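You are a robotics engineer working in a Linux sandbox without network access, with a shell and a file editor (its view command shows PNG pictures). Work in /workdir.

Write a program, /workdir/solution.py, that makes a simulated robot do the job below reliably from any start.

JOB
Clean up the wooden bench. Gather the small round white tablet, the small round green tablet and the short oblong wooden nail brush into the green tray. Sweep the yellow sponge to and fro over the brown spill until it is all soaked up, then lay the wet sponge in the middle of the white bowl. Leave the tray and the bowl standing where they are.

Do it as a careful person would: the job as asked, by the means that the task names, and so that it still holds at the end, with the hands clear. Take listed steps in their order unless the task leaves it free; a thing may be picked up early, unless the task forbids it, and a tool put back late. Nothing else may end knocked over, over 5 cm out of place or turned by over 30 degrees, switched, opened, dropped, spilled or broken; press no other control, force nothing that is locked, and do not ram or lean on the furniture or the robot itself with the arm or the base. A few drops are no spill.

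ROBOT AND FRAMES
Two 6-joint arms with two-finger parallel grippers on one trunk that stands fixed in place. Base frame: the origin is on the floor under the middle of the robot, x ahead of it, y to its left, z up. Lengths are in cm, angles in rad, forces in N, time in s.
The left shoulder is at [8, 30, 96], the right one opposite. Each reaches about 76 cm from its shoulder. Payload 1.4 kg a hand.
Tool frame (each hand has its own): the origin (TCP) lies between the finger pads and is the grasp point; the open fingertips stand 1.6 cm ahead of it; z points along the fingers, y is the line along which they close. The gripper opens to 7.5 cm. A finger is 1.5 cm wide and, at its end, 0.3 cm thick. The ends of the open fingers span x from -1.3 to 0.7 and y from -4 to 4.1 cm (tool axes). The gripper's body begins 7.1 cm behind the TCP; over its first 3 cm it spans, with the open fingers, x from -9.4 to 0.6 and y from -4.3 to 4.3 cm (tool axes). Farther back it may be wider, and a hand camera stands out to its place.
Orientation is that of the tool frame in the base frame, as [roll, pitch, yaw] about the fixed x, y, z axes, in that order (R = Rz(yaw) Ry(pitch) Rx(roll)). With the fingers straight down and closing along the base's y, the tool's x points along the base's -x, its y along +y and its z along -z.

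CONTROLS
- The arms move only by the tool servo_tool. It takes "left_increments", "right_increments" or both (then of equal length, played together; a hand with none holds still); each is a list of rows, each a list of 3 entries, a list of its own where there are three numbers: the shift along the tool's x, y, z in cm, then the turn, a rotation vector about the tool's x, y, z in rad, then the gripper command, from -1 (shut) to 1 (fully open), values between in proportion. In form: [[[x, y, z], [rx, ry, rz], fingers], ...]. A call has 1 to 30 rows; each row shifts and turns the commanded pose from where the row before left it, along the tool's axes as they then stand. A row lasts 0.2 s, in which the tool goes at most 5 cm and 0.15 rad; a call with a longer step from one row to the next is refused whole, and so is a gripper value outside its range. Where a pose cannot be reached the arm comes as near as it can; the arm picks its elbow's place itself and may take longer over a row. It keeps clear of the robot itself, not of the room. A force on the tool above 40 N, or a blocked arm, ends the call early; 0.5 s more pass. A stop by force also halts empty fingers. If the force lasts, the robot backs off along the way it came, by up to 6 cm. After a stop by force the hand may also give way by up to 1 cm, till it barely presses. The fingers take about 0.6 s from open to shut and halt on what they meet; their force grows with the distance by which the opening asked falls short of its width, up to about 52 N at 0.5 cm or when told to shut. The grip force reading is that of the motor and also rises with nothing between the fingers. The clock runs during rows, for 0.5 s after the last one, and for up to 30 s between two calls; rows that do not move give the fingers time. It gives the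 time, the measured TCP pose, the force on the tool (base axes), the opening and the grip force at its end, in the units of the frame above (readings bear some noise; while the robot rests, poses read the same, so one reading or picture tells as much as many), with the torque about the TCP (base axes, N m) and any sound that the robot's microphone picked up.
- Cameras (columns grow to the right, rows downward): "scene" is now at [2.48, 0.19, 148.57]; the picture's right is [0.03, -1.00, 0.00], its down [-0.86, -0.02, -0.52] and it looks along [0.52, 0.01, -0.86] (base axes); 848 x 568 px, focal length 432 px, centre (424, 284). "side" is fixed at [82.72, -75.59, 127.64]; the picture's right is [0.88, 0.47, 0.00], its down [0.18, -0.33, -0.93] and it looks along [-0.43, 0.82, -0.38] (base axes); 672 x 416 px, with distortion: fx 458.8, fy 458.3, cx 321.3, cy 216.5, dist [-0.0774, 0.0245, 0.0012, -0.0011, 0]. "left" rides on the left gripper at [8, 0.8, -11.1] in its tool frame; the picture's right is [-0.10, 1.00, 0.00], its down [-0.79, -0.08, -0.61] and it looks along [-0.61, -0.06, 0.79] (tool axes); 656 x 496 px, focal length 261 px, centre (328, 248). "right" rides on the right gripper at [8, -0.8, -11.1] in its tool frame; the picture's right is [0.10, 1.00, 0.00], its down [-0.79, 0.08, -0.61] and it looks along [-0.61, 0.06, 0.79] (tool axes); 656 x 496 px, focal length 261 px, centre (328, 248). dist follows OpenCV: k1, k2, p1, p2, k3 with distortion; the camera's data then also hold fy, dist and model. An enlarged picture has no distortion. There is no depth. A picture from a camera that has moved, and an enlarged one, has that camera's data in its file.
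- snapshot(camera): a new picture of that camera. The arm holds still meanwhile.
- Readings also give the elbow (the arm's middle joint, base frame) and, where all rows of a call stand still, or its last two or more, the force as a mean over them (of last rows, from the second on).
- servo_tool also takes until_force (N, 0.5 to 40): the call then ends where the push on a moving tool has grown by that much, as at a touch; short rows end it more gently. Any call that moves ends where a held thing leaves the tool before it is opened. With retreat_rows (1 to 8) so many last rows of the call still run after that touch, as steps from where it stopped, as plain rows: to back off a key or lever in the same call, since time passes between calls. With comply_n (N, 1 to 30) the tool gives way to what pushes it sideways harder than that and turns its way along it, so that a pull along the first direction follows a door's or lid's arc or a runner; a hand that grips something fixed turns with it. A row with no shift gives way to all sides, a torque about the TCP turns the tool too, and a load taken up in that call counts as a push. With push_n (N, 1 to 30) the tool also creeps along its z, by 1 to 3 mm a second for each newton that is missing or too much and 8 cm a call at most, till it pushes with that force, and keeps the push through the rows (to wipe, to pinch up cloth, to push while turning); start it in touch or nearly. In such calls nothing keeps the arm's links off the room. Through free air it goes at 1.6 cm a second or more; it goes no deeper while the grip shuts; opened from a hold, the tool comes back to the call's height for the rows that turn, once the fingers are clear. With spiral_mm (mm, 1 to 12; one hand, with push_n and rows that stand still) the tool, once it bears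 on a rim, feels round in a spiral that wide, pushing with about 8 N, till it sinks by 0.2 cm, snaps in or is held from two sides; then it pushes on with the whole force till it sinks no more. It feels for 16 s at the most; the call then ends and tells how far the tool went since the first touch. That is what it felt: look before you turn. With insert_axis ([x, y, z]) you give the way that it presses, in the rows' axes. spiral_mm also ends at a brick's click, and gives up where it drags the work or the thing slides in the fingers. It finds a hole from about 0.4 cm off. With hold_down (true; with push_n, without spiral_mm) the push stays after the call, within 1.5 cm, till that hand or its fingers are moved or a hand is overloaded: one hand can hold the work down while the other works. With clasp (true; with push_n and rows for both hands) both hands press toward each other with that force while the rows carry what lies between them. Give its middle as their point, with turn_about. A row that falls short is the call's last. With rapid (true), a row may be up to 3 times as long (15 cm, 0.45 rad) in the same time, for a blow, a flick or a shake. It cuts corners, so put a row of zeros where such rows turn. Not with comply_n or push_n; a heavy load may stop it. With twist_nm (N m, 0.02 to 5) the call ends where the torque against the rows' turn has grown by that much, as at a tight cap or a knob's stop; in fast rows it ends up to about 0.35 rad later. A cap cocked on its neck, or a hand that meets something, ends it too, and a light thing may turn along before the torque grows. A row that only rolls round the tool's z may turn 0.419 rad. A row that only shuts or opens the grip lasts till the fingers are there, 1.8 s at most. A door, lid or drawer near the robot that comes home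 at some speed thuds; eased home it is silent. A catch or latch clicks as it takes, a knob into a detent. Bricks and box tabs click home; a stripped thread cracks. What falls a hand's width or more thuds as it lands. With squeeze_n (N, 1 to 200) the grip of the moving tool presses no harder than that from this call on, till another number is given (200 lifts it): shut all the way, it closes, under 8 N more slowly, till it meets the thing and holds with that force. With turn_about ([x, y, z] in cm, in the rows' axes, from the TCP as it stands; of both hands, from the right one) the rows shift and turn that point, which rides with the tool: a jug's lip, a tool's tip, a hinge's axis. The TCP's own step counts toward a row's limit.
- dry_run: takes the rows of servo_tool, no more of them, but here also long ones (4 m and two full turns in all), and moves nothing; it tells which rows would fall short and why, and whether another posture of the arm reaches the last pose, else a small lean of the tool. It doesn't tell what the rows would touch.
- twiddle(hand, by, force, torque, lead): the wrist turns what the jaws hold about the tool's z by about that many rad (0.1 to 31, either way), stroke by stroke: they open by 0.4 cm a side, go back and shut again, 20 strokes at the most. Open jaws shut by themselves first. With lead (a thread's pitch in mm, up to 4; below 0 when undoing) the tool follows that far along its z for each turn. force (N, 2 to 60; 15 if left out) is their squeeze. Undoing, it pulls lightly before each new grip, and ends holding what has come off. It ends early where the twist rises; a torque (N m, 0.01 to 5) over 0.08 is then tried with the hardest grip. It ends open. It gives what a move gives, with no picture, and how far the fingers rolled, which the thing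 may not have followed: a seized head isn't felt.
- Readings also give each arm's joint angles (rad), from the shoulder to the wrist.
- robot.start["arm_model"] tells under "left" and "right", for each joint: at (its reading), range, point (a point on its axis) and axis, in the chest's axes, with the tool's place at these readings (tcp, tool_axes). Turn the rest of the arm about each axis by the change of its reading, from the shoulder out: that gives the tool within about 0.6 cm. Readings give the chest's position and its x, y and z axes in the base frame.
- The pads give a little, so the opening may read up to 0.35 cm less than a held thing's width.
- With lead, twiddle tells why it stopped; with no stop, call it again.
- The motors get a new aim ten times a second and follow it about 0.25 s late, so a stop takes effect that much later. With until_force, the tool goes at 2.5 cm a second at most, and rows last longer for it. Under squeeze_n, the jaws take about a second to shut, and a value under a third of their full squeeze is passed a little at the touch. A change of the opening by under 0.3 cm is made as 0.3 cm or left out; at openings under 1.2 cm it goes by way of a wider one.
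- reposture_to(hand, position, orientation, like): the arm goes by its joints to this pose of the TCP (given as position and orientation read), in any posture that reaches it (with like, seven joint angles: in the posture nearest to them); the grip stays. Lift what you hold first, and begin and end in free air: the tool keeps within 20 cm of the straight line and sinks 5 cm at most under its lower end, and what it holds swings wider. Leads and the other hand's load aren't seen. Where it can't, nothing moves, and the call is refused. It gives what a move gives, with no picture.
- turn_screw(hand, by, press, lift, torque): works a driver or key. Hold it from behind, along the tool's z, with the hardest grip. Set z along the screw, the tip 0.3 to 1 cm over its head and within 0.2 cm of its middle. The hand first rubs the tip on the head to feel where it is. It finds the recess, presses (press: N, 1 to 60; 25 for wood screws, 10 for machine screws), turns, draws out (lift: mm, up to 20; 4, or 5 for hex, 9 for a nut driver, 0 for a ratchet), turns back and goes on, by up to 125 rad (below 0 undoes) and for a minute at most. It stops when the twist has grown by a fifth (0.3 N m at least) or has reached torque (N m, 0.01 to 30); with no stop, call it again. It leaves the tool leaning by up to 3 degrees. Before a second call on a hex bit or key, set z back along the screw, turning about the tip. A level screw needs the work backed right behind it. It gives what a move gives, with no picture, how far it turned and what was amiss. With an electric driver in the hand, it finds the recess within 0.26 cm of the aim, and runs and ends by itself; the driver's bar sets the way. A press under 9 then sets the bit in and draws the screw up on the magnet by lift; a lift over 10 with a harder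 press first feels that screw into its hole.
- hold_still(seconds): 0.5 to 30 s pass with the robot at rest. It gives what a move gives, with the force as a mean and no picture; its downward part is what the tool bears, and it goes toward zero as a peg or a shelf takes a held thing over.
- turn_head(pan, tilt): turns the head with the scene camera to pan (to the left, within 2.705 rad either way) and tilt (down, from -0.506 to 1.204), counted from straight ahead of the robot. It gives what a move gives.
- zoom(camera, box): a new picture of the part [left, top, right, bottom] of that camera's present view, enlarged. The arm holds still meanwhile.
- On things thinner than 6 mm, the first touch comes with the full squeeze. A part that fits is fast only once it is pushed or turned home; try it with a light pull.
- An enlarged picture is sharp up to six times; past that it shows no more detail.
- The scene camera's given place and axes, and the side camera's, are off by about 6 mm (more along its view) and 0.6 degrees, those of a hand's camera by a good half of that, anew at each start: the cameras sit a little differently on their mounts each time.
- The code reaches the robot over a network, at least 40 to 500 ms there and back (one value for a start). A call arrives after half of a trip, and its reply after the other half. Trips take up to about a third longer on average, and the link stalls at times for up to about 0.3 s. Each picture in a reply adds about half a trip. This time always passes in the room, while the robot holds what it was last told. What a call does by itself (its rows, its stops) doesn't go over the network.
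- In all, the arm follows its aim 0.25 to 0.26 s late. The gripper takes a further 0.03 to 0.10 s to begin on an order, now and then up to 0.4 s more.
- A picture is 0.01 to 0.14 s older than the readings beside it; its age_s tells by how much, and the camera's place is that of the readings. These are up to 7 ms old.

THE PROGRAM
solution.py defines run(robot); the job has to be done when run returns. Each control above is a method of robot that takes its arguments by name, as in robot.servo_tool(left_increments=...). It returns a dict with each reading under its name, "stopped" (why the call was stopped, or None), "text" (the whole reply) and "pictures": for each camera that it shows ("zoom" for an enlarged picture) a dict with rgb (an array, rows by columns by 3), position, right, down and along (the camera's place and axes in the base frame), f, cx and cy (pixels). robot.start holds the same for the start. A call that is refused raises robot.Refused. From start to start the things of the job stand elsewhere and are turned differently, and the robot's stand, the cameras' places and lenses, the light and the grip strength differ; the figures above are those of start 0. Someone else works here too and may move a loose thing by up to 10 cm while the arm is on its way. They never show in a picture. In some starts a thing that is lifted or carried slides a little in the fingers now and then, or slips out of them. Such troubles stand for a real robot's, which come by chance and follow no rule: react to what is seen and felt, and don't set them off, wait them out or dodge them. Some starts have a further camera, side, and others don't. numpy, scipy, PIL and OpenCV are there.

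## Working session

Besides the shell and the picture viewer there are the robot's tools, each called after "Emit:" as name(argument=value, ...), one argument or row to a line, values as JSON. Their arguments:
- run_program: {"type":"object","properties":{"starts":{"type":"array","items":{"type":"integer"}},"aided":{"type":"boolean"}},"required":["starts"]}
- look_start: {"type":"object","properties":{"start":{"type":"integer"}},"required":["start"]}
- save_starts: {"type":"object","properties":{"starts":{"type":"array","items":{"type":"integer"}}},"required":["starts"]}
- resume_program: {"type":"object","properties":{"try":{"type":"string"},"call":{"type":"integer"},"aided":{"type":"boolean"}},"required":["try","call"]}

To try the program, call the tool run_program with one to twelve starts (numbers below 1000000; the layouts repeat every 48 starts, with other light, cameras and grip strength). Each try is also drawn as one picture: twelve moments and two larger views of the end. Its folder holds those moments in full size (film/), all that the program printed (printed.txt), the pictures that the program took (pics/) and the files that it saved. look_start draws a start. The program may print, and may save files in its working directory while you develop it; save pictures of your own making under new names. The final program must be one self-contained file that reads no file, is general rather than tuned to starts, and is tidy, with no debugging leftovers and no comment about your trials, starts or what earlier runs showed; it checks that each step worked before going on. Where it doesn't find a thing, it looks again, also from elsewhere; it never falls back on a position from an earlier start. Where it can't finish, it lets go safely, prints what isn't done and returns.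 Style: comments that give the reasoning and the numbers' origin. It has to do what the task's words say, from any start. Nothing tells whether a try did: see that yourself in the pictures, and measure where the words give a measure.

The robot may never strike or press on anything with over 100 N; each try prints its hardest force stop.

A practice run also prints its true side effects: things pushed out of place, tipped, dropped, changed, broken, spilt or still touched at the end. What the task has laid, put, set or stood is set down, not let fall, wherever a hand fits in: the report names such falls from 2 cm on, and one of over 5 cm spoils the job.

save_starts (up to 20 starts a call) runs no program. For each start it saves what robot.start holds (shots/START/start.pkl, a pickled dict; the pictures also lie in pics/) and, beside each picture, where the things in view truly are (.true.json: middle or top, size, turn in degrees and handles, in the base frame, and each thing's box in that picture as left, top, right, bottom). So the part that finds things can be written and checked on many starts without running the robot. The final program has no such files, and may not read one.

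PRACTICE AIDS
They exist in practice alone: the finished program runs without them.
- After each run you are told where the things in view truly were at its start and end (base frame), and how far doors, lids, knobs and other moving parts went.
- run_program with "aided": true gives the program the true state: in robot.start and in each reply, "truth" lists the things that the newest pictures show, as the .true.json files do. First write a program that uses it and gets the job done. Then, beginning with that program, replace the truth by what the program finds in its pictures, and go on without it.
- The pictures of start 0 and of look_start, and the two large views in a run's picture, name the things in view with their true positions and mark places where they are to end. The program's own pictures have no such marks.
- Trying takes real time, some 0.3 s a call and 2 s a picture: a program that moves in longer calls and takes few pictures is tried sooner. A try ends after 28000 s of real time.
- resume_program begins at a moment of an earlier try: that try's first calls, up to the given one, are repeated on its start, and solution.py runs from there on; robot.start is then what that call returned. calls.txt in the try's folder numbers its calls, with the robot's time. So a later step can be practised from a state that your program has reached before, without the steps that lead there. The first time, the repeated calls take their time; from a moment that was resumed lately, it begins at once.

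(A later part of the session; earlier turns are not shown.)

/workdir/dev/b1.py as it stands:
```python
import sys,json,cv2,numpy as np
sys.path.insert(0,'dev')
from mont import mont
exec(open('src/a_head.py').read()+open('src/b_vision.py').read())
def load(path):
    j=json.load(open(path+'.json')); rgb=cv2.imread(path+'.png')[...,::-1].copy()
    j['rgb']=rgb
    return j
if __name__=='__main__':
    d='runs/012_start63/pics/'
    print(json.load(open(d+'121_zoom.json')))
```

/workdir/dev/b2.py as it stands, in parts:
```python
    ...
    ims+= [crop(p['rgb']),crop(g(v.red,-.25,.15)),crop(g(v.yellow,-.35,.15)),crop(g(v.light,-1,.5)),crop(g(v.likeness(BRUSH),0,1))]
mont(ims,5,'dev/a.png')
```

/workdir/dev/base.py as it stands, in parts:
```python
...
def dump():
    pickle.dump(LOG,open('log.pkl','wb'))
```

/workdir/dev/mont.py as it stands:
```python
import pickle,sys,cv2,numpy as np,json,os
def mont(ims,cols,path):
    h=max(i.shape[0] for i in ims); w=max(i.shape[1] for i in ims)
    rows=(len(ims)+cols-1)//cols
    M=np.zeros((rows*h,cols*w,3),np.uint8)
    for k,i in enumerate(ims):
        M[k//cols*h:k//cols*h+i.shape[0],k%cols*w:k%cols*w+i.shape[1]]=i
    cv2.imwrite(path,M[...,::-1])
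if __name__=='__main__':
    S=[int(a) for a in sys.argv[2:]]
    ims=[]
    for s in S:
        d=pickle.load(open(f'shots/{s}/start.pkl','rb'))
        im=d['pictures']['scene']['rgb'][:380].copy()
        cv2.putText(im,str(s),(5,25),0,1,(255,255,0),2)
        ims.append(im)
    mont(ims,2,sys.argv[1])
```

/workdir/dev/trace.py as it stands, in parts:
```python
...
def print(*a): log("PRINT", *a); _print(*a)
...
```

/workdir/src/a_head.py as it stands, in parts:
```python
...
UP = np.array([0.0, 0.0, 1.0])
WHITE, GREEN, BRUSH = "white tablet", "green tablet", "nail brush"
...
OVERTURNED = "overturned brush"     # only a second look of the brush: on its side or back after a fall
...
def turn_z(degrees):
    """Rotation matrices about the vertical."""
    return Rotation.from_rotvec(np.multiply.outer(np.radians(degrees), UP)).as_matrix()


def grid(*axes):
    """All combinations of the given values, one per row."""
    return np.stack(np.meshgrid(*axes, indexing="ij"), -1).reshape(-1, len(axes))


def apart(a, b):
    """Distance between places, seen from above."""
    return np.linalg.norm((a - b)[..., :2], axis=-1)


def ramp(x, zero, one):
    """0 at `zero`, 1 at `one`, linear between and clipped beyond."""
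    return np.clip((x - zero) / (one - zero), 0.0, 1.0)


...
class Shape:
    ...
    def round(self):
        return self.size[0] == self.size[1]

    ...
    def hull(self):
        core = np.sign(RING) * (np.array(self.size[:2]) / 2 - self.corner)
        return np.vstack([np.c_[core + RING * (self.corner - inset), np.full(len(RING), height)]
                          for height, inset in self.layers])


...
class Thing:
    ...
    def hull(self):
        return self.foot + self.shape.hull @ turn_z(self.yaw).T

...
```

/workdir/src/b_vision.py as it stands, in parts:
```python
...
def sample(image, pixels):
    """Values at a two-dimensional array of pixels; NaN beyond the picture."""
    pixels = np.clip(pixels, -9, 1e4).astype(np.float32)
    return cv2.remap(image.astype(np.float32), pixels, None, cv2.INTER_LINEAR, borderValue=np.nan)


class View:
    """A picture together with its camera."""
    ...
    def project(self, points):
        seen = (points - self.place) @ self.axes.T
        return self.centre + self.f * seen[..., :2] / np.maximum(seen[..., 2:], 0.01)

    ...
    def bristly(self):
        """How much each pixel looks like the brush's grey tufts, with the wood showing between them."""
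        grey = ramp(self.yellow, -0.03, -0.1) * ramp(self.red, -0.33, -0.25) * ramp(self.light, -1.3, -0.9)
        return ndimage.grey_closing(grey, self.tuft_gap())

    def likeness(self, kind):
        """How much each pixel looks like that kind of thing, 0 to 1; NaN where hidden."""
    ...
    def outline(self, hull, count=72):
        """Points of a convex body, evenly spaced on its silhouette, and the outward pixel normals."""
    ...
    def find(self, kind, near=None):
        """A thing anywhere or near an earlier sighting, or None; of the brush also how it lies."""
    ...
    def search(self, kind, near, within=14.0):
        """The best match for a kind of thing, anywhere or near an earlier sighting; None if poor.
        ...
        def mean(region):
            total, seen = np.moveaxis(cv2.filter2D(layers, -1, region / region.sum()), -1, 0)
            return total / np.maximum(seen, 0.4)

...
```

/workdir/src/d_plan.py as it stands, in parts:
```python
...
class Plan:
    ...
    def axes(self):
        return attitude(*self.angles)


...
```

```bash
cd /workdir && grep -v "^   [twgbs]" runs/013_start0/log.txt | cut -c1-200; ls runs/013_start0/pics | grep png | tr '\n' ' '
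```

```text
    rise 95.00 -> None at [30.39 30.24 95.38] lag [-0.21 -0.   -0.42] ang [ 0. -1.  0.] w 7.49 t 2
    travel [18. 52. 97.] axes[60. -0.  0.] 95.00 -> None at [18.04 51.72 96.92] lag [ 0.04 -0.28 -0.08] ang [60. -0.  0.] w 7.49 t 4
    rise 95.00 -> None at [ 30.54 -29.83  95.35] lag [-0.13  0.03 -0.45] ang [ 0. -1.  0.] w 7.49 t 6
    travel [ 18. -52.  97.] axes[-60.  -0.   0.] 95.00 -> None at [ 18.   -51.82  96.94] lag [ 0.    0.19 -0.06] ang [-60.   0.  -0.] w 7.49 t 9
survey -> None 
   nail [47.07 15.11 86.  ] yaw 4 m 0.72
pick left nail [47.07 15.11 86.  ] yaw 4 m 0.72 plan[47.07 15.11 87.9 ] [ 3.65 12.5   0.  ] cost 0.20
    set_grip 6.00 -> None at [18.04 51.72 96.92] lag [ 0.04 -0.28 -0.08] ang [60. -0.  0.] w 7.49 t 9
    travel [47.07 15.11 95.  ] axes[ 4. 12.  0.] 95.00 -> None at [47.09 15.15 95.14] lag [0.02 0.04 0.15] ang [ 4. 13. -0.] w 6.02 t 15
  find nail brush hand -> nail [46.67 15.4  86.41] yaw 7 m 0.77
  find white tablet hand -> None
  find green tablet hand -> green[64.31 -2.19 85.75] yaw -0 m 0.90
  find sponge hand -> spong[ 58.96 -19.21  85.85] yaw 11 m 0.85
    settle [46.67 15.4  92.01] axes[ 7. 12.  0.] -> None at [46.59 15.38 91.66] lag [-0.06 -0.11 -0.8 ] ang [ 7. 12.  0.] w 6.02 t 18
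  find nail brush hand -> nail [48.05  8.04 87.01] yaw 14 m 0.80
PRINT trouble the nail brush is not where it was
let_go
    rise 95.00 -> None at [46.53 15.37 95.27] lag [-0.11 -0.11 -0.53] ang [ 7. 12. -0.] w 6.02 t 20
    rise 95.00 -> None at [ 18.   -51.82  96.94] lag [ 0.    0.19 -0.06] ang [-60.   0.  -0.] w 7.49 t 20
    rise 95.00 -> None at [46.53 15.37 95.27] lag [-0.11 -0.11 -0.53] ang [ 7. 12. -0.] w 6.02 t 20
    travel [18. 52. 97.] axes[60. -0.  0.] 95.00 -> None at [18.28 52.22 97.02] lag [0.28 0.22 0.02] ang [60. -0.  0.] w 6.02 t 23
survey -> None 
   nail [48.68  6.96 86.  ] yaw 12 m 0.75
pick left nail [48.68  6.96 86.  ] yaw 12 m 0.75 plan[48.68  6.96 87.9 ] [11.85 10.    0.  ] cost 0.44
    set_grip 6.00 -> None at [18.28 52.22 97.02] lag [0.28 0.22 0.02] ang [60. -0.  0.] w 6.02 t 23
    travel [48.68  6.96 95.  ] axes[12. 10.  0.] 95.00 -> None at [48.66  6.75 95.42] lag [-0.02 -0.22  0.42] ang [12. 13. -3.] w 6.02 t 30
  find nail brush hand -> nail [48.17  7.07 86.42] yaw 15 m 0.79
  find white tablet hand -> white[ 45.01 -10.69  86.18] yaw 4 m 0.85
  find green tablet hand -> None
  find sponge hand -> spong[ 58.1  -19.    86.56] yaw 12 m 0.88
    settle [48.17  7.07 92.02] axes[15. 10.  0.] -> None at [48.22  6.99 92.5 ] lag [-0.07 -0.14  0.3 ] ang [14. 10. -0.] w 6.02 t 36
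  find nail brush hand -> nail [48.19  7.14 86.23] yaw 15 m 0.78
    settle [48.19  7.14 91.83] axes[15. 10.  0.] -> None at [48.13  7.15 91.78] lag [-0.09 -0.07 -0.04] ang [15. 10.  0.] w 6.02 t 38
    settle [48.19  7.14 88.13] axes[15. 10.  0.] -> None at [48.09  7.08 87.75] lag [-0.14 -0.1  -0.37] ang [14.  9.  0.] w 6.02 t 39
    set_grip 0 -> None at [48.01  7.2  87.78] lag [-0.22  0.02 -0.34] ang [14. 10.  0.] w 3.55 t 43
PRINT 1 head [] hand [] width 3.55
roll nail [48.19  7.14 86.23] yaw 15 m 0.78 BRISTLES [0. 0. 1.]
carry plan[50.  14.  88.4] [ 93.26   3.9  -66.94] cost 5.75
    rise 96.40 -> None at [48.29  7.23 96.34] lag [ 0.06  0.05 -0.86] ang [15. 13. -3.] w 3.55 t 45
    travel [50.  14.  96.9] axes[ 93.   4. -67.] 94.50 -> None at [49.87 13.77 96.  ] lag [-0.14 -0.23 -0.89] ang [ 92.   5. -65.] w 3.55 t 48
set_down [49.66 14.13 88.4 ] axes[ 93.   4. -67.]
    settle [49.66 14.13 96.  ] axes[ 93.   4. -67.] -> None at [49.56 14.05 95.53] lag [-0.17 -0.19 -0.47] ang [ 93.   5. -66.] w 3.55 t 49
    settle [49.66 14.13 90.6 ] axes[ 93.   4. -67.] -> None at [49.66 14.19 90.72] lag [-0.08 -0.03  0.12] ang [ 93.   4. -66.] w 3.55 t 50
    touch_down 89.10 axes[ 93.   4. -67.] -> True at [49.93 14.05 88.82] lag [ 0.19 -0.17  0.3 ] ang [ 93.   3. -68.] w 3.55 t 54
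    set_grip 4.90 -> None at [50.1  13.99 89.36] lag [ 0.36 -0.23  0.83] ang [ 93.   3. -69.] w 4.86 t 56
    rise 95.00 -> None at [45.03 13.89 95.19] lag [-0.12  0.07 -0.61] ang [ 93.   4. -66.] w 4.86 t 59
    rise 95.00 -> None at [45.03 13.89 95.19] lag [-0.12  0.07 -0.61] ang [ 93.   4. -66.] w 4.86 t 59
    travel [18. 52. 97.] axes[60. -0.  0.] 95.00 -> None at [18.   51.87 96.93] lag [ 0.   -0.13 -0.07] ang [60.  0.  0.] w 4.86 t 63
survey -> None 
   nail [47.42 13.68 86.  ] yaw 88 m 0.86
pick left nail [47.42 13.68 86.  ] yaw 88 m 0.86 plan[47.42 13.68 87.9 ] [268.44   0.     0.  ] cost 0.13
    set_grip 6.00 -> None at [18.   51.87 96.93] lag [ 0.   -0.13 -0.07] ang [60.  0.  0.] w 4.86 t 63
    travel [47.42 13.68 95.  ] axes[-92.  -0.   0.] 95.00 -> None at [47.36 13.53 95.13] lag [-0.07 -0.16  0.13] ang [-91.   1.   3.] w 5.95 t 71
  find nail brush hand -> nail [47.74 14.89 87.03] yaw 92 m 0.68 BRISTLES [ 1.    0.04 -0.  ]
  find white tablet hand -> white[ 44.77 -10.01  86.01] yaw 1 m 0.82
  find green tablet hand -> green[63.56 -1.95 85.89] yaw 0 m 0.89
  find sponge hand -> None
    settle [47.74 14.89 92.63] axes[-88.  -0.   0.] -> None at [47.75 14.87 92.86] lag [-0.11 -0.29  0.51] ang [-88.   0.   0.] w 5.95 t 74
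  find nail brush hand -> nail [47.77 14.76 86.54] yaw 94 m 0.63 BRISTLES [ 1.    0.06 -0.  ]
    settle [47.77 14.76 92.14] axes[-86.  -0.   0.] -> None at [47.92 14.73 92.2 ] lag [-0.02 -0.18  0.57] ang [-86.   0.   1.] w 5.95 t 76
    settle [47.77 14.76 88.44] axes[-86.  -0.   0.] -> None at [47.73 14.77 88.3 ] lag [-0.06 -0.08 -0.14] ang [-86.  -0.  -0.] w 5.95 t 78
    set_grip 0 -> None at [47.69 14.75 88.29] lag [-0.1  -0.1  -0.15] ang [-86.  -0.  -0.] w 3.36 t 81
PRINT 2 head [] hand [ 1.   0.1 -0. ] width 3.36
roll nail [47.77 14.76 86.54] yaw 94 m 0.63 BRISTLES [ 1.    0.06 -0.  ]
carry plan[46.   2.  88.4] [-16.44   0.02 -67.21] cost 7.79
    rise 96.40 -> None at [47.64 14.83 96.27] lag [-0.14 -0.02 -0.93] ang [-86.   2.   4.] w 3.36 t 83
    travel [46.   2.  96.9] axes[-16.   0. -67.] 94.50 -> None at [45.8   2.06 96.85] lag [-0.2   0.06 -0.05] ang [-17.   1. -66.] w 3.36 t 87
set_down [46.24  2.76 88.4 ] axes[-16.   0. -67.]
    settle [46.24  2.76 96.85] axes[-16.   0. -67.] -> None at [46.29  2.72 96.48] lag [-0.05 -0.01 -0.37] ang [-17.   2. -66.] w 3.36 t 88
    settle [46.24  2.76 90.6 ] axes[-16.   0. -67.] -> None at [46.2   2.79 90.71] lag [-0.07  0.03  0.11] ang [-17.   0. -66.] w 3.36 t 89
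    touch_down 89.10 axes[-16.   0. -67.] -> True at [46.19  2.64 88.32] lag [-0.08 -0.12  0.29] ang [-16.  -0. -68.] w 3.36 t 94
    set_grip 4.90 -> None at [46.14  2.54 88.74] lag [-0.13 -0.23  0.7 ] ang [-16.  -0. -69.] w 4.83 t 95
    rise 95.00 -> None at [47.41  7.   95.12] lag [-0.16 -0.18 -0.68] ang [-17.  10. -66.] w 4.86 t 99
    rise 95.00 -> None at [47.41  7.   95.12] lag [-0.16 -0.18 -0.68] ang [-17.  10. -66.] w 4.86 t 99
    travel [18. 52. 97.] axes[60. -0.  0.] 95.00 -> None at [18.1  52.06 96.9 ] lag [ 0.1   0.06 -0.1 ] ang [60. -0. -0.] w 4.86 t 103
survey -> None 
   nail [47.99  3.68 86.  ] yaw 164 m 0.73
pick left nail [47.99  3.68 86.  ] yaw 164 m 0.73 plan[47.99  3.68 87.9 ] [343.7  12.5   0. ] cost 0.18
    set_grip 6.00 -> None at [18.1  52.06 96.9 ] lag [ 0.1   0.06 -0.1 ] ang [60. -0. -0.] w 4.86 t 103
    travel [47.99  3.68 95.  ] axes[-16.  12.  -0.] 95.00 -> None at [47.92  3.66 95.21] lag [-0.07 -0.02  0.21] ang [-16.  16.  -1.] w 5.95 t 110
  find nail brush hand -> nail [47.48  3.64 86.21] yaw 167 m 0.78
  find white tablet hand -> white[ 44.68 -10.91  86.22] yaw -0 m 0.86
  find green tablet hand -> green[63.34 -2.21 86.24] yaw -1 m 0.90
  find sponge hand -> spong[ 57.92 -19.48  86.44] yaw 12 m 0.87
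    settle [47.48  3.64 91.81] axes[-13.  12.   0.] -> None at [47.49  3.68 92.2 ] lag [-0.03  0.04  0.4 ] ang [-13.  13.  -0.] w 5.95 t 112
  find nail brush hand -> nail [47.52  3.61 86.04] yaw 166 m 0.82
    settle [47.52  3.61 91.64] axes[-14.  12.  -0.] -> None at [47.46  3.76 91.67] lag [-0.08  0.17  0.04] ang [-14.  12.  -0.] w 5.95 t 114
    settle [47.52  3.61 87.94] axes[-14.  12.  -0.] -> None at [47.56  3.58 88.16] lag [-0.13  0.14 -0.55] ang [-14.  12.  -0.] w 5.95 t 116
    set_grip 0 -> None at [47.76  3.46 87.79] lag [ 0.07  0.02 -0.14] ang [-14.  12.   0.] w 3.55 t 120
PRINT 3 head [] hand [] width 3.55
roll nail [47.52  3.61 86.04] yaw 166 m 0.82 BRISTLES [0. 0. 1.]
carry plan[48.  10.  88.4] [-45.19   5.03  67.32] cost 5.10
    rise 96.40 -> None at [47.59  3.52 96.83] lag [-0.1   0.08 -0.88] ang [-13.  17.  -2.] w 3.55 t 123
    travel [48.  10.  96.9] axes[-45.   5.  67.] 94.50 -> None at [47.91 10.04 96.51] lag [-0.09  0.04 -0.39] ang [-45.   5.  66.] w 3.55 t 126
set_down [47.67  9.95 88.4 ] axes[-45.   5.  67.]
    settle [47.67  9.95 96.51] axes[-45.   5.  67.] -> None at [47.75  9.92 96.24] lag [ 0.04 -0.01 -0.27] ang [-45.   5.  66.] w 3.55 t 126
    settle [47.67  9.95 90.6 ] axes[-45.   5.  67.] -> None at [47.67  9.89 90.78] lag [ 0.01 -0.07  0.18] ang [-45.   6.  66.] w 3.55 t 128
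    touch_down 89.10 axes[-45.   5.  67.] -> True at [47.68  9.9  88.63] lag [ 0.03 -0.06  0.31] ang [-45.   6.  67.] w 3.55 t 131
    set_grip 4.90 -> None at [47.82 10.02 89.2 ] lag [0.16 0.06 0.88] ang [-45.   6.  69.] w 4.83 t 133
    rise 95.00 -> None at [44.4   7.05 94.99] lag [ 0.14  0.22 -0.81] ang [-45.   4.  68.] w 4.86 t 136
    rise 95.00 -> None at [44.4   7.05 94.99] lag [ 0.14  0.22 -0.81] ang [-45.   4.  68.] w 4.86 t 136
    travel [18. 52. 97.] axes[60. -0.  0.] 95.00 -> None at [17.99 52.06 96.89] lag [-0.01  0.06 -0.11] ang [60. -0.  0.] w 4.86 t 141
survey -> None 
   nail [46.75  8.69 86.  ] yaw 144 m 0.86 BRISTLES [ 0.59  0.81 -0.  ]
PRINT end Thing(kind='nail brush', foot=array([46.75,  8.69, 86.  ]), yaw=np.float64(143.85293179354778), match=np.float64(0.8584610091315376), bristles=(np.float64(0.5898599182593974), np.float64(0.8
000_left.png 000_right.png 000_scene.png 000_side.png 007_scene.png 008_zoom.png 011_left.png 014_left.png 019_scene.png 020_zoom.png 023_left.png 030_left.png 051_scene.png 052_zoom.png 055_left.png 058_left.png 083_scene.png 084_zoom.png 087_left.png 089_left.png 112_scene.png 
```

View /workdir/runs/013_start0/film.png

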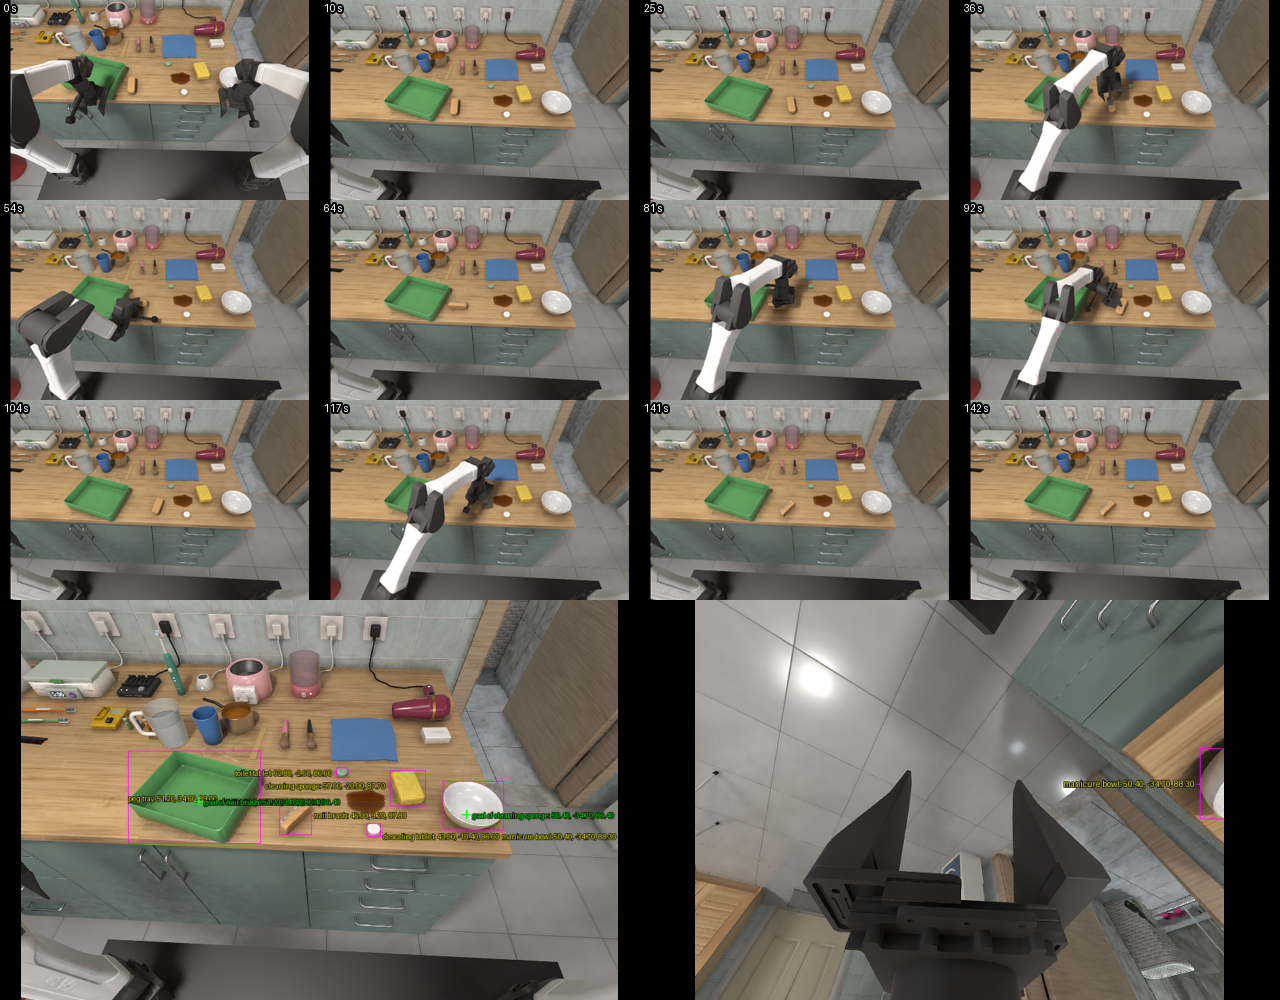

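```bash
cd /workdir && cat > dev/b3.py <<'E'
import sys; sys.path.insert(0,'dev')
from b1 import *
np.set_printoptions(precision=2,suppress=True,linewidth=200)
def show(items):
  ims=[]
  for n,c,yaw in items:
    hand='left' in n or 'right' in n; r=7 if hand else 8
    p=load('runs/'+n); v=View(p,hand); c=np.array([*c,88.]); u=v.project(c); R=int(r*v.f/((c-v.place)@v.axes[2]))
    M=np.array([[115/R,0,115-u[0]*115/R],[0,115/R,115-u[1]*115/R]])
    crop=lambda a: cv2.warpAffine(a,M,(230,230),flags=cv2.INTER_NEAREST)
    g=lambda a,lo,hi: np.dstack([np.uint8(255*ramp(np.nan_to_num(a),lo,hi))]*3)
    near=Thing(BRUSH,c-2*UP,yaw) if hand else None
    t=v.find(BRUSH,near); b=v.search(OVERTURNED,near)
    im=crop(p['rgb']); prof=None
    if b:
        cv2.polylines(im,[np.int32(v.project(v.outline(b.hull())[0])@M[:,:2].T+M[:,2])],True,(255,0,255))
        top=grid(np.linspace(-3,3,13),np.arange(-2,2.1,.4),[3.1]).reshape(13,-1,3)
        prof=np.nan_to_num(sample(v.bristly(),v.project(b.foot+top@turn_z(b.yaw).T))).mean(0).round(1)
    print(n[-14:],t and (t.foot,np.round(t.bristles,1)),b and round(b.match,2),prof)
    ims+= [im,crop(g(v.bristly(),0,1)),crop(g(v.likeness(OVERTURNED),0,1))]
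  mont(ims,6,'dev/a.png')
if __name__=='__main__':
  d='013_start0/pics/'
  show([(d+'051_scene',(47.5,13.7),90),(d+'052_zoom',(47.5,13.7),90),(d+'055_left',(47.7,14.8),90),(d+'058_left',(47.7,14.8),90),(d+'112_scene',(46.7,8.7),144),(d+'083_scene',(48,3.7),164)])
E
python dev/b3.py
```

```text
pics/051_scene (array([47.43, 13.68, 86.  ]), array([], dtype=float64)) 0.79 [0.  0.3 0.9 0.6 0.  0.  0.  0.  0.  0.  0. ]
/pics/052_zoom (array([48.52, 13.98, 86.  ]), array([ 1., -0., -0.])) 0.63 [0.  0.3 1.  1.  0.  0.  0.  0.  0.  0.  0. ]
/pics/055_left (array([47.77, 15.11, 87.15]), array([ 1.,  0., -0.])) 0.68 [0.  0.8 1.  1.  0.4 0.  0.  0.  0.  0.  0. ]
/pics/058_left (array([47.76, 14.86, 86.32]), array([ 1. ,  0.1, -0. ])) 0.6 [0.  1.  1.  1.  0.1 0.  0.  0.  0.  0.  0. ]
pics/112_scene (array([46.75,  8.69, 86.  ]), array([ 0.6,  0.8, -0. ])) 0.86 [0.  0.4 1.  1.  0.1 0.  0.  0.  0.  0.  0. ]
pics/083_scene (array([47.99,  3.68, 86.  ]), array([], dtype=float64)) 0.69 [0. 0. 0. 0. 0. 0. 0. 0. 0. 0. 0.]
```

View /workdir/dev/a.png

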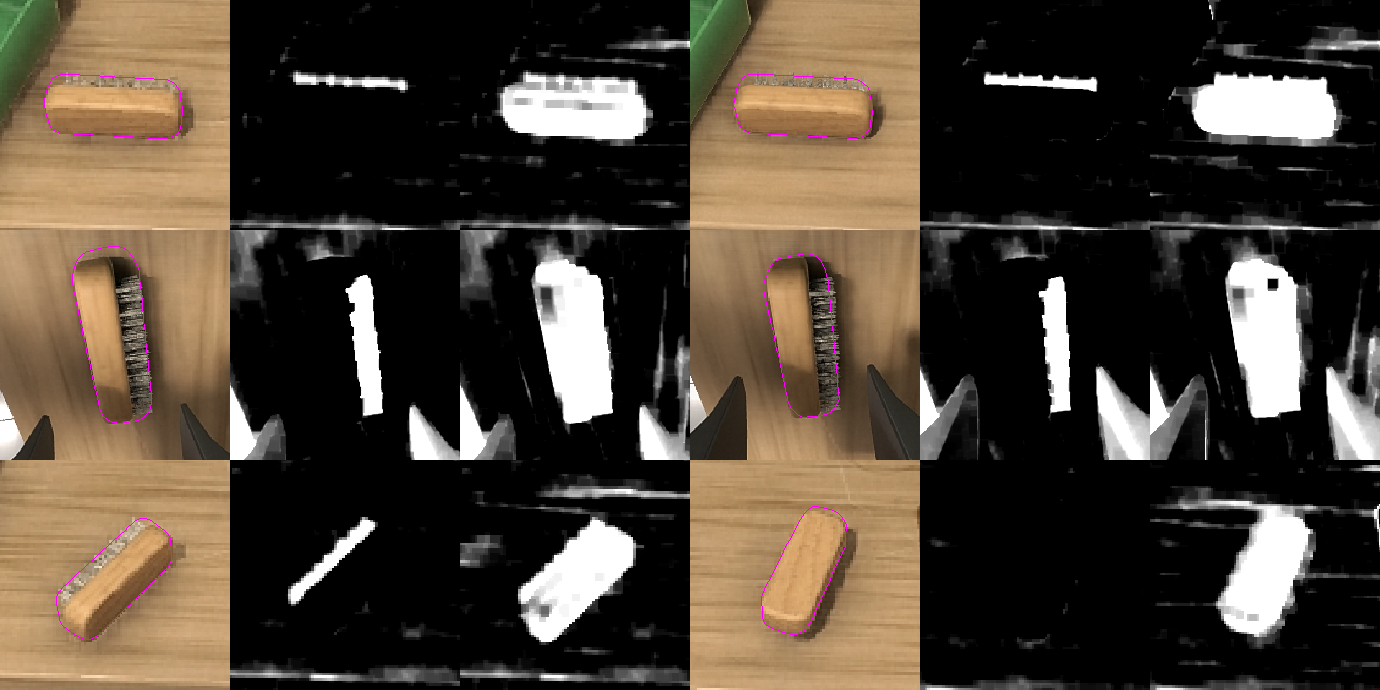

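```bash
cd /workdir && nproc && cat > dev/b4.py <<'E'
import os; os.environ['OMP_NUM_THREADS']='1'; os.environ['OPENBLAS_NUM_THREADS']='1'
import sys,glob,pickle; sys.path.insert(0,'dev')
from b1 import *
from multiprocessing import Pool
cv2.setNumThreads(1)
def one(f):
    hand='left' in f or 'right' in f
    v=View(load(f[:-4]),hand); t=v.search(BRUSH,None); b=v.search(OVERTURNED,None)
    if not b: return None
    top=grid(np.linspace(-3,3,13),[-1.15,-.85,.85,1.15],[3.1]).reshape(13,4,3)
    g=np.nan_to_num(sample(v.bristly(),v.project(b.foot+top@turn_z(b.yaw).T)))
    m=np.zeros_like(v.hidden); cv2.fillConvexPoly(m,cv2.convexHull(np.int32(v.project(b.hull()))),1)
    wood=np.nan_to_num(v.likeness(BRUSH))[m>0].mean() if m.any() else 0
    return f,b.foot,b.match,g[:,:2].mean(),g[:,2:].mean(),wood,(apart(t.foot,b.foot) if t else -1),(t.match if t else 0)
if __name__=='__main__':
    F=[f for p in sys.argv[1:] for f in sorted(glob.glob(p+'/pics/*.png')) if 'side' not in f and '/000_' not in f]
    with Pool() as P: R=[r for r in P.map(one,F,4) if r]
    pickle.dump(R,open('dev/b4.pkl','wb')); print(len(F),len(R))
E
time python dev/b4.py 'runs/009*' 'runs/01*'; python - <<'E'
import pickle,numpy as np
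R=pickle.load(open('/workdir/dev/b4.pkl','rb'))
for f,foot,m,r,l,w,d,tm in R:
    if max(r,l)>0.2 and d<3: print(f[5:].replace('/pics/',' '),foot.round(),'m %.2f r %.2f l %.2f wood %.2f d %.1f tm %.2f'%(m,r,l,w,d,tm))
print(sum(max(r[3:5])>0.2 and r[6]>=3 for r in R),'far from upright sighting')
E
```

```text
2
695 414
009_start11 087_scene.png [ 79. -33.  86.] m 0.57 r 1.00 l 1.00 wood 0.00 d -1.0 tm 0.00
009_start11 129_right.png [68.  5. 86.] m 0.53 r 0.53 l 0.56 wood 0.28 d -1.0 tm 0.00
009_start14 108_zoom.png [ 82. -33.  86.] m 0.53 r 0.62 l 0.62 wood 0.00 d -1.0 tm 0.00
009_start14 160_zoom.png [ 82. -33.  86.] m 0.53 r 0.62 l 0.62 wood 0.00 d -1.0 tm 0.00
009_start16 081_scene.png [ 78. -27.  86.] m 0.62 r 1.00 l 1.00 wood 0.00 d -1.0 tm 0.00
009_start17 106_right.png [77. 51. 87.] m 0.69 r 1.00 l 0.00 wood 0.00 d -1.0 tm 0.00
009_start18 104_right.png [79. 60. 86.] m 0.50 r 0.58 l 0.38 wood 0.00 d -1.0 tm 0.00
009_start19 123_right.png [80. 44. 86.] m 0.70 r 1.00 l 0.00 wood 0.00 d -1.0 tm 0.00
010_start48 121_right.png [73. 45. 86.] m 0.67 r 1.00 l 0.00 wood 0.00 d -1.0 tm 0.00
010_start48 127_right.png [72. 42. 86.] m 0.64 r 0.81 l 0.00 wood 0.00 d -1.0 tm 0.00
010_start48 149_right.png [ 84. -32.  86.] m 0.51 r 0.30 l 0.57 wood 0.04 d -1.0 tm 0.00
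010_start50 106_right.png [63. 24. 86.] m 0.59 r 0.21 l 0.00 wood 0.00 d -1.0 tm 0.00
010_start51 104_right.png [61. 34. 86.] m 0.55 r 0.96 l 0.00 wood 0.03 d -1.0 tm 0.00
010_start52 085_scene.png [ 78. -27.  86.] m 0.62 r 1.00 l 1.00 wood 0.00 d -1.0 tm 0.00
010_start52 101_zoom.png [ 81. -29.  86.] m 0.52 r 0.54 l 0.56 wood 0.00 d -1.0 tm 0.00
010_start52 120_right.png [ 79. -27.  86.] m 0.60 r 1.00 l 1.00 wood 0.00 d -1.0 tm 0.00
010_start52 132_zoom.png [ 81. -29.  86.] m 0.54 r 0.55 l 0.56 wood 0.00 d -1.0 tm 0.00
010_start52 142_left.png [ 75. -26.  87.] m 0.58 r 1.00 l 1.00 wood 0.00 d -1.0 tm 0.00
010_start52 151_right.png [ 80. -27.  86.] m 0.61 r 1.00 l 1.00 wood 0.00 d -1.0 tm 0.00
010_start52 155_right.png [74. 55. 86.] m 0.53 r 1.00 l 1.00 wood 0.00 d -1.0 tm 0.00
010_start55 109_right.png [76. 59. 86.] m 0.77 r 1.00 l 0.00 wood 0.00 d -1.0 tm 0.00
010_start56 098_right.png [72. 51. 86.] m 0.66 r 1.00 l 0.00 wood 0.00 d -1.0 tm 0.00
010_start57 127_right.png [73. 43. 87.] m 0.64 r 0.98 l 0.23 wood 0.00 d -1.0 tm 0.00
010_start57 133_right.png [75. 45. 87.] m 0.67 r 0.50 l 0.00 wood 0.00 d -1.0 tm 0.00
010_start57 157_right.png [ 81. -23.  86.] m 0.52 r 0.94 l 1.00 wood 0.13 d -1.0 tm 0.00
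010_start58 145_scene.png [ 78. -32.  86.] m 0.61 r 1.00 l 1.00 wood 0.00 d -1.0 tm 0.00
010_start58 162_right.png [79. 52. 86.] m 0.53 r 0.99 l 0.00 wood 0.00 d -1.0 tm 0.00
010_start61 149_right.png [ 82. -35.  86.] m 0.54 r 0.44 l 0.52 wood 0.07 d -1.0 tm 0.00
012_start59 013_left.png [ 62. -37.  88.] m 0.63 r 1.00 l 1.00 wood 0.00 d -1.0 tm 0.00
012_start60 116_scene.png [ 73. -32.  86.] m 0.55 r 1.00 l 1.00 wood 0.00 d -1.0 tm 0.00
012_start60 130_right.png [72. 47. 86.] m 0.63 r 1.00 l 0.00 wood 0.00 d -1.0 tm 0.00
012_start63 057_scene.png [ 78. -31.  86.] m 0.59 r 1.00 l 1.00 wood 0.00 d -1.0 tm 0.00
012_start63 120_scene.png [42. -1. 86.] m 0.73 r 0.83 l 0.50 wood 0.33 d -1.0 tm 0.00
012_start63 121_zoom.png [42. -1. 86.] m 0.66 r 0.76 l 0.85 wood 0.42 d -1.0 tm 0.00
012_start63 125_scene.png [41. -2. 86.] m 0.76 r 0.88 l 0.72 wood 0.34 d 0.7 tm 0.53
012_start63 128_left.png [42. -1. 86.] m 0.62 r 0.65 l 0.90 wood 0.37 d 0.4 tm 0.68
012_start63 132_left.png [42. -1. 86.] m 0.55 r 0.47 l 1.00 wood 0.38 d 0.2 tm 0.58
012_start63 141_scene.png [57. 48. 86.] m 0.65 r 0.87 l 0.97 wood 0.50 d 1.4 tm 0.56
012_start63 154_scene.png [50. 41. 86.] m 0.89 r 1.00 l 0.75 wood 0.44 d 0.8 tm 0.63
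012_start63 160_right.png [74. 42. 86.] m 0.51 r 0.96 l 0.00 wood 0.01 d -1.0 tm 0.00
012_start63 199_scene.png [50. 41. 86.] m 0.90 r 1.00 l 0.76 wood 0.45 d 0.8 tm 0.63
012_start64 109_right.png [ 78. -27.  86.] m 0.55 r 1.00 l 1.00 wood 0.00 d -1.0 tm 0.00
012_start66 081_left.png [47.  1. 86.] m 0.57 r 0.65 l 0.39 wood 0.41 d 0.5 tm 0.53
012_start67 093_scene.png [58. 40. 86.] m 0.66 r 0.00 l 0.66 wood 0.81 d 1.1 tm 0.76
013_start0 051_scene.png [48. 14. 86.] m 0.79 r 0.80 l 0.00 wood 0.71 d 1.1 tm 0.86
013_start0 052_zoom.png [49. 14. 86.] m 0.63 r 1.00 l 0.00 wood 0.75 d 1.0 tm 0.86
013_start0 055_left.png [48. 15. 87.] m 0.68 r 1.00 l 0.00 wood 0.50 d -1.0 tm 0.00
013_start0 058_left.png [48. 15. 86.] m 0.60 r 1.00 l 0.00 wood 0.57 d -1.0 tm 0.00
013_start0 112_scene.png [47.  9. 86.] m 0.86 r 1.00 l 0.00 wood 0.64 d 0.8 tm 0.63
36 far from upright sighting
real	3m37.369s
user	6m55.581s
sys	0m6.390s
```

```bash
cd /workdir && grep -B10 -A16 PRINT runs/012_start66/log.txt | cut -c1-170; python - <<'E'
import sys; sys.path.insert(0,'dev')
from b3 import *
import glob
F=sorted(glob.glob('runs/012_start66/pics/0[789]*_left.png'))
print(F)
mont([cv2.resize(cv2.imread(f)[...,::-1],None,fx=.7,fy=.7) for f in F],3,'dev/a.png')
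E
```

```text
   white[44.18 40.09 86.4 ] yaw 0 m 0.92
   green[56.37 40.16 86.4 ] yaw 1 m 0.91
   nail [43.43  9.83 86.  ] yaw 75 m 0.82
   spong[ 57.44 -19.61  86.  ] yaw 11 m 0.87
   spill (1545, array([ 49.8, -13.6,  86. ]), array([57.6, -3.8, 86. ]))
gather nail brush []
pick left nail [43.43  9.83 86.  ] yaw 75 m 0.82 plan[43.43  9.83 87.9 ] [255.47   0.     0.  ] cost 0.15
    set_grip 6.00 -> None at [18.28 52.46 96.94] lag [ 0.28  0.46 -0.06] ang [60.  0.  0.] w 4.29 t 105
    travel [43.43  9.83 95.  ] axes[-105.   -0.    0.] 95.00 -> None at [43.26  9.84 95.2 ] lag [-0.17  0.02  0.2 ] ang [-104.    1.    0.] w 5.98 t 113
  find nail brush hand -> nail [46.75  1.68 86.05] yaw 79 m 0.76
PRINT Starting over, as the nail brush is not where it was.
let_go
    rise 95.00 -> None at [43.26  9.84 95.2 ] lag [-0.17  0.02  0.2 ] ang [-104.    1.    0.] w 5.98 t 113
    rise 95.00 -> None at [ 17.95 -52.11  96.92] lag [-0.05 -0.11 -0.08] ang [-60.  -0.  -0.] w 7.50 t 113
    rise 95.00 -> None at [43.26  9.84 95.2 ] lag [-0.17  0.02  0.2 ] ang [-104.    1.    0.] w 5.98 t 113
    travel [18. 52. 97.] axes[60. -0.  0.] 95.00 -> None at [17.69 51.8  96.88] lag [-0.31 -0.2  -0.12] ang [60. -0.  0.] w 5.98 t 119
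survey -> None 
   tray[49.85 40.36 86.  ] yaw -1 m 0.79
   bowl[ 56.43 -35.41  86.  ] yaw -0 m 0.66
   white[44.17 40.09 86.4 ] yaw 0 m 0.92
   green[56.39 40.16 86.4 ] yaw 1 m 0.91
   nail [46.99  1.38 86.  ] yaw 79 m 0.84
   spong[ 57.45 -19.61  86.  ] yaw 11 m 0.87
   spill (1545, array([ 49.8, -13.6,  86. ]), array([57.6, -3.8, 86. ]))
gather nail brush []
pick left nail [46.99  1.38 86.  ] yaw 79 m 0.84 plan[46.99  1.38 87.9 ] [79.21  0.    0.  ] cost 0.36
    set_grip 6.00 -> None at [17.69 51.8  96.88] lag [-0.31 -0.2  -0.12] ang [60. -0.  0.] w 5.98 t 119
['runs/012_start66/pics/081_left.png', 'runs/012_start66/pics/087_left.png', 'runs/012_start66/pics/090_left.png']
```

View /workdir/dev/a.png

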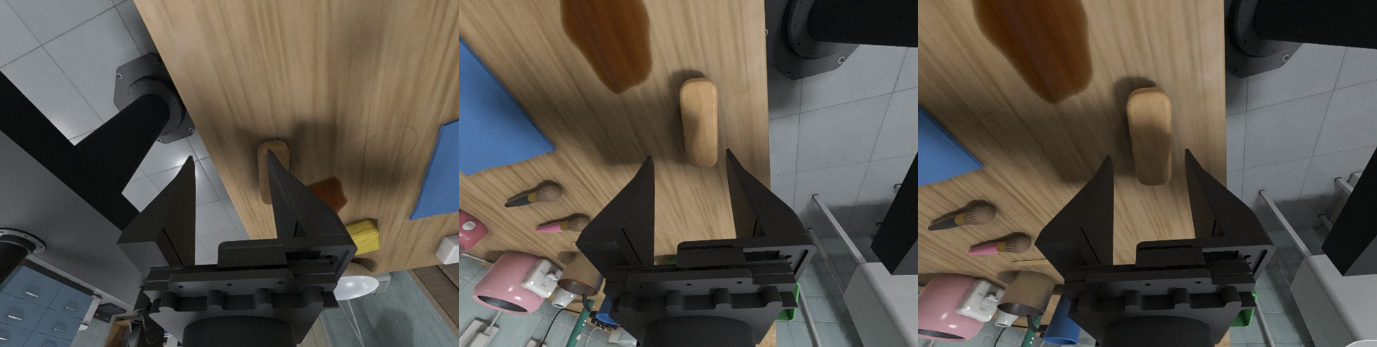

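```bash
cd /workdir && ls runs/013_start0/film; python - <<'E'
import sys; sys.path.insert(0,'dev')
from mont import *
import glob
F=sorted(glob.glob('runs/013_start0/film/*'))
ims=[cv2.imread(f)[...,::-1] for f in F]
print([i.shape for i in ims][:3])
mont([cv2.resize(ims[k][140:460,60:520],None,fx=1.5,fy=1.5) for k in (4,7)],2,'dev/a.png')
import pickle
s=pickle.load(open('shots/0/start.pkl','rb')); m=s['arm_model']['left']
np.set_printoptions(precision=1,suppress=True)
T=np.array(m['tool_axes']); print((np.array(m['point'])-m['tcp'])@T.T); print(np.array(m['axis'])@T.T)
E
```

```text
00_0s.png
01_10s.png
02_25s.png
03_36s.png
04_54s.png
05_64s.png
06_81s.png
07_92s.png
08_104s.png
09_117s.png
10_141s.png
11_142s.png
[(400, 640, 3), (400, 640, 3), (400, 640, 3)]
[[ 24.6  -0.2  -3.4]
 [ 22.6  -0.2  -7.5]
 [ 22.6  -0.2  -7.5]
 [ 18.9   0.  -33.7]
 [ -4.4   0.  -24. ]
 [ -8.4   0.  -16.6]
 [ -4.4  -0.  -13.1]]
[[ 0. -0.  1.]
 [ 0.  1.  0.]
 [ 0.  0.  0.]
 [ 0.  1.  0.]
 [ 0.  1.  0.]
 [-1.  0.  0.]
 [ 0.  0. -1.]]
```

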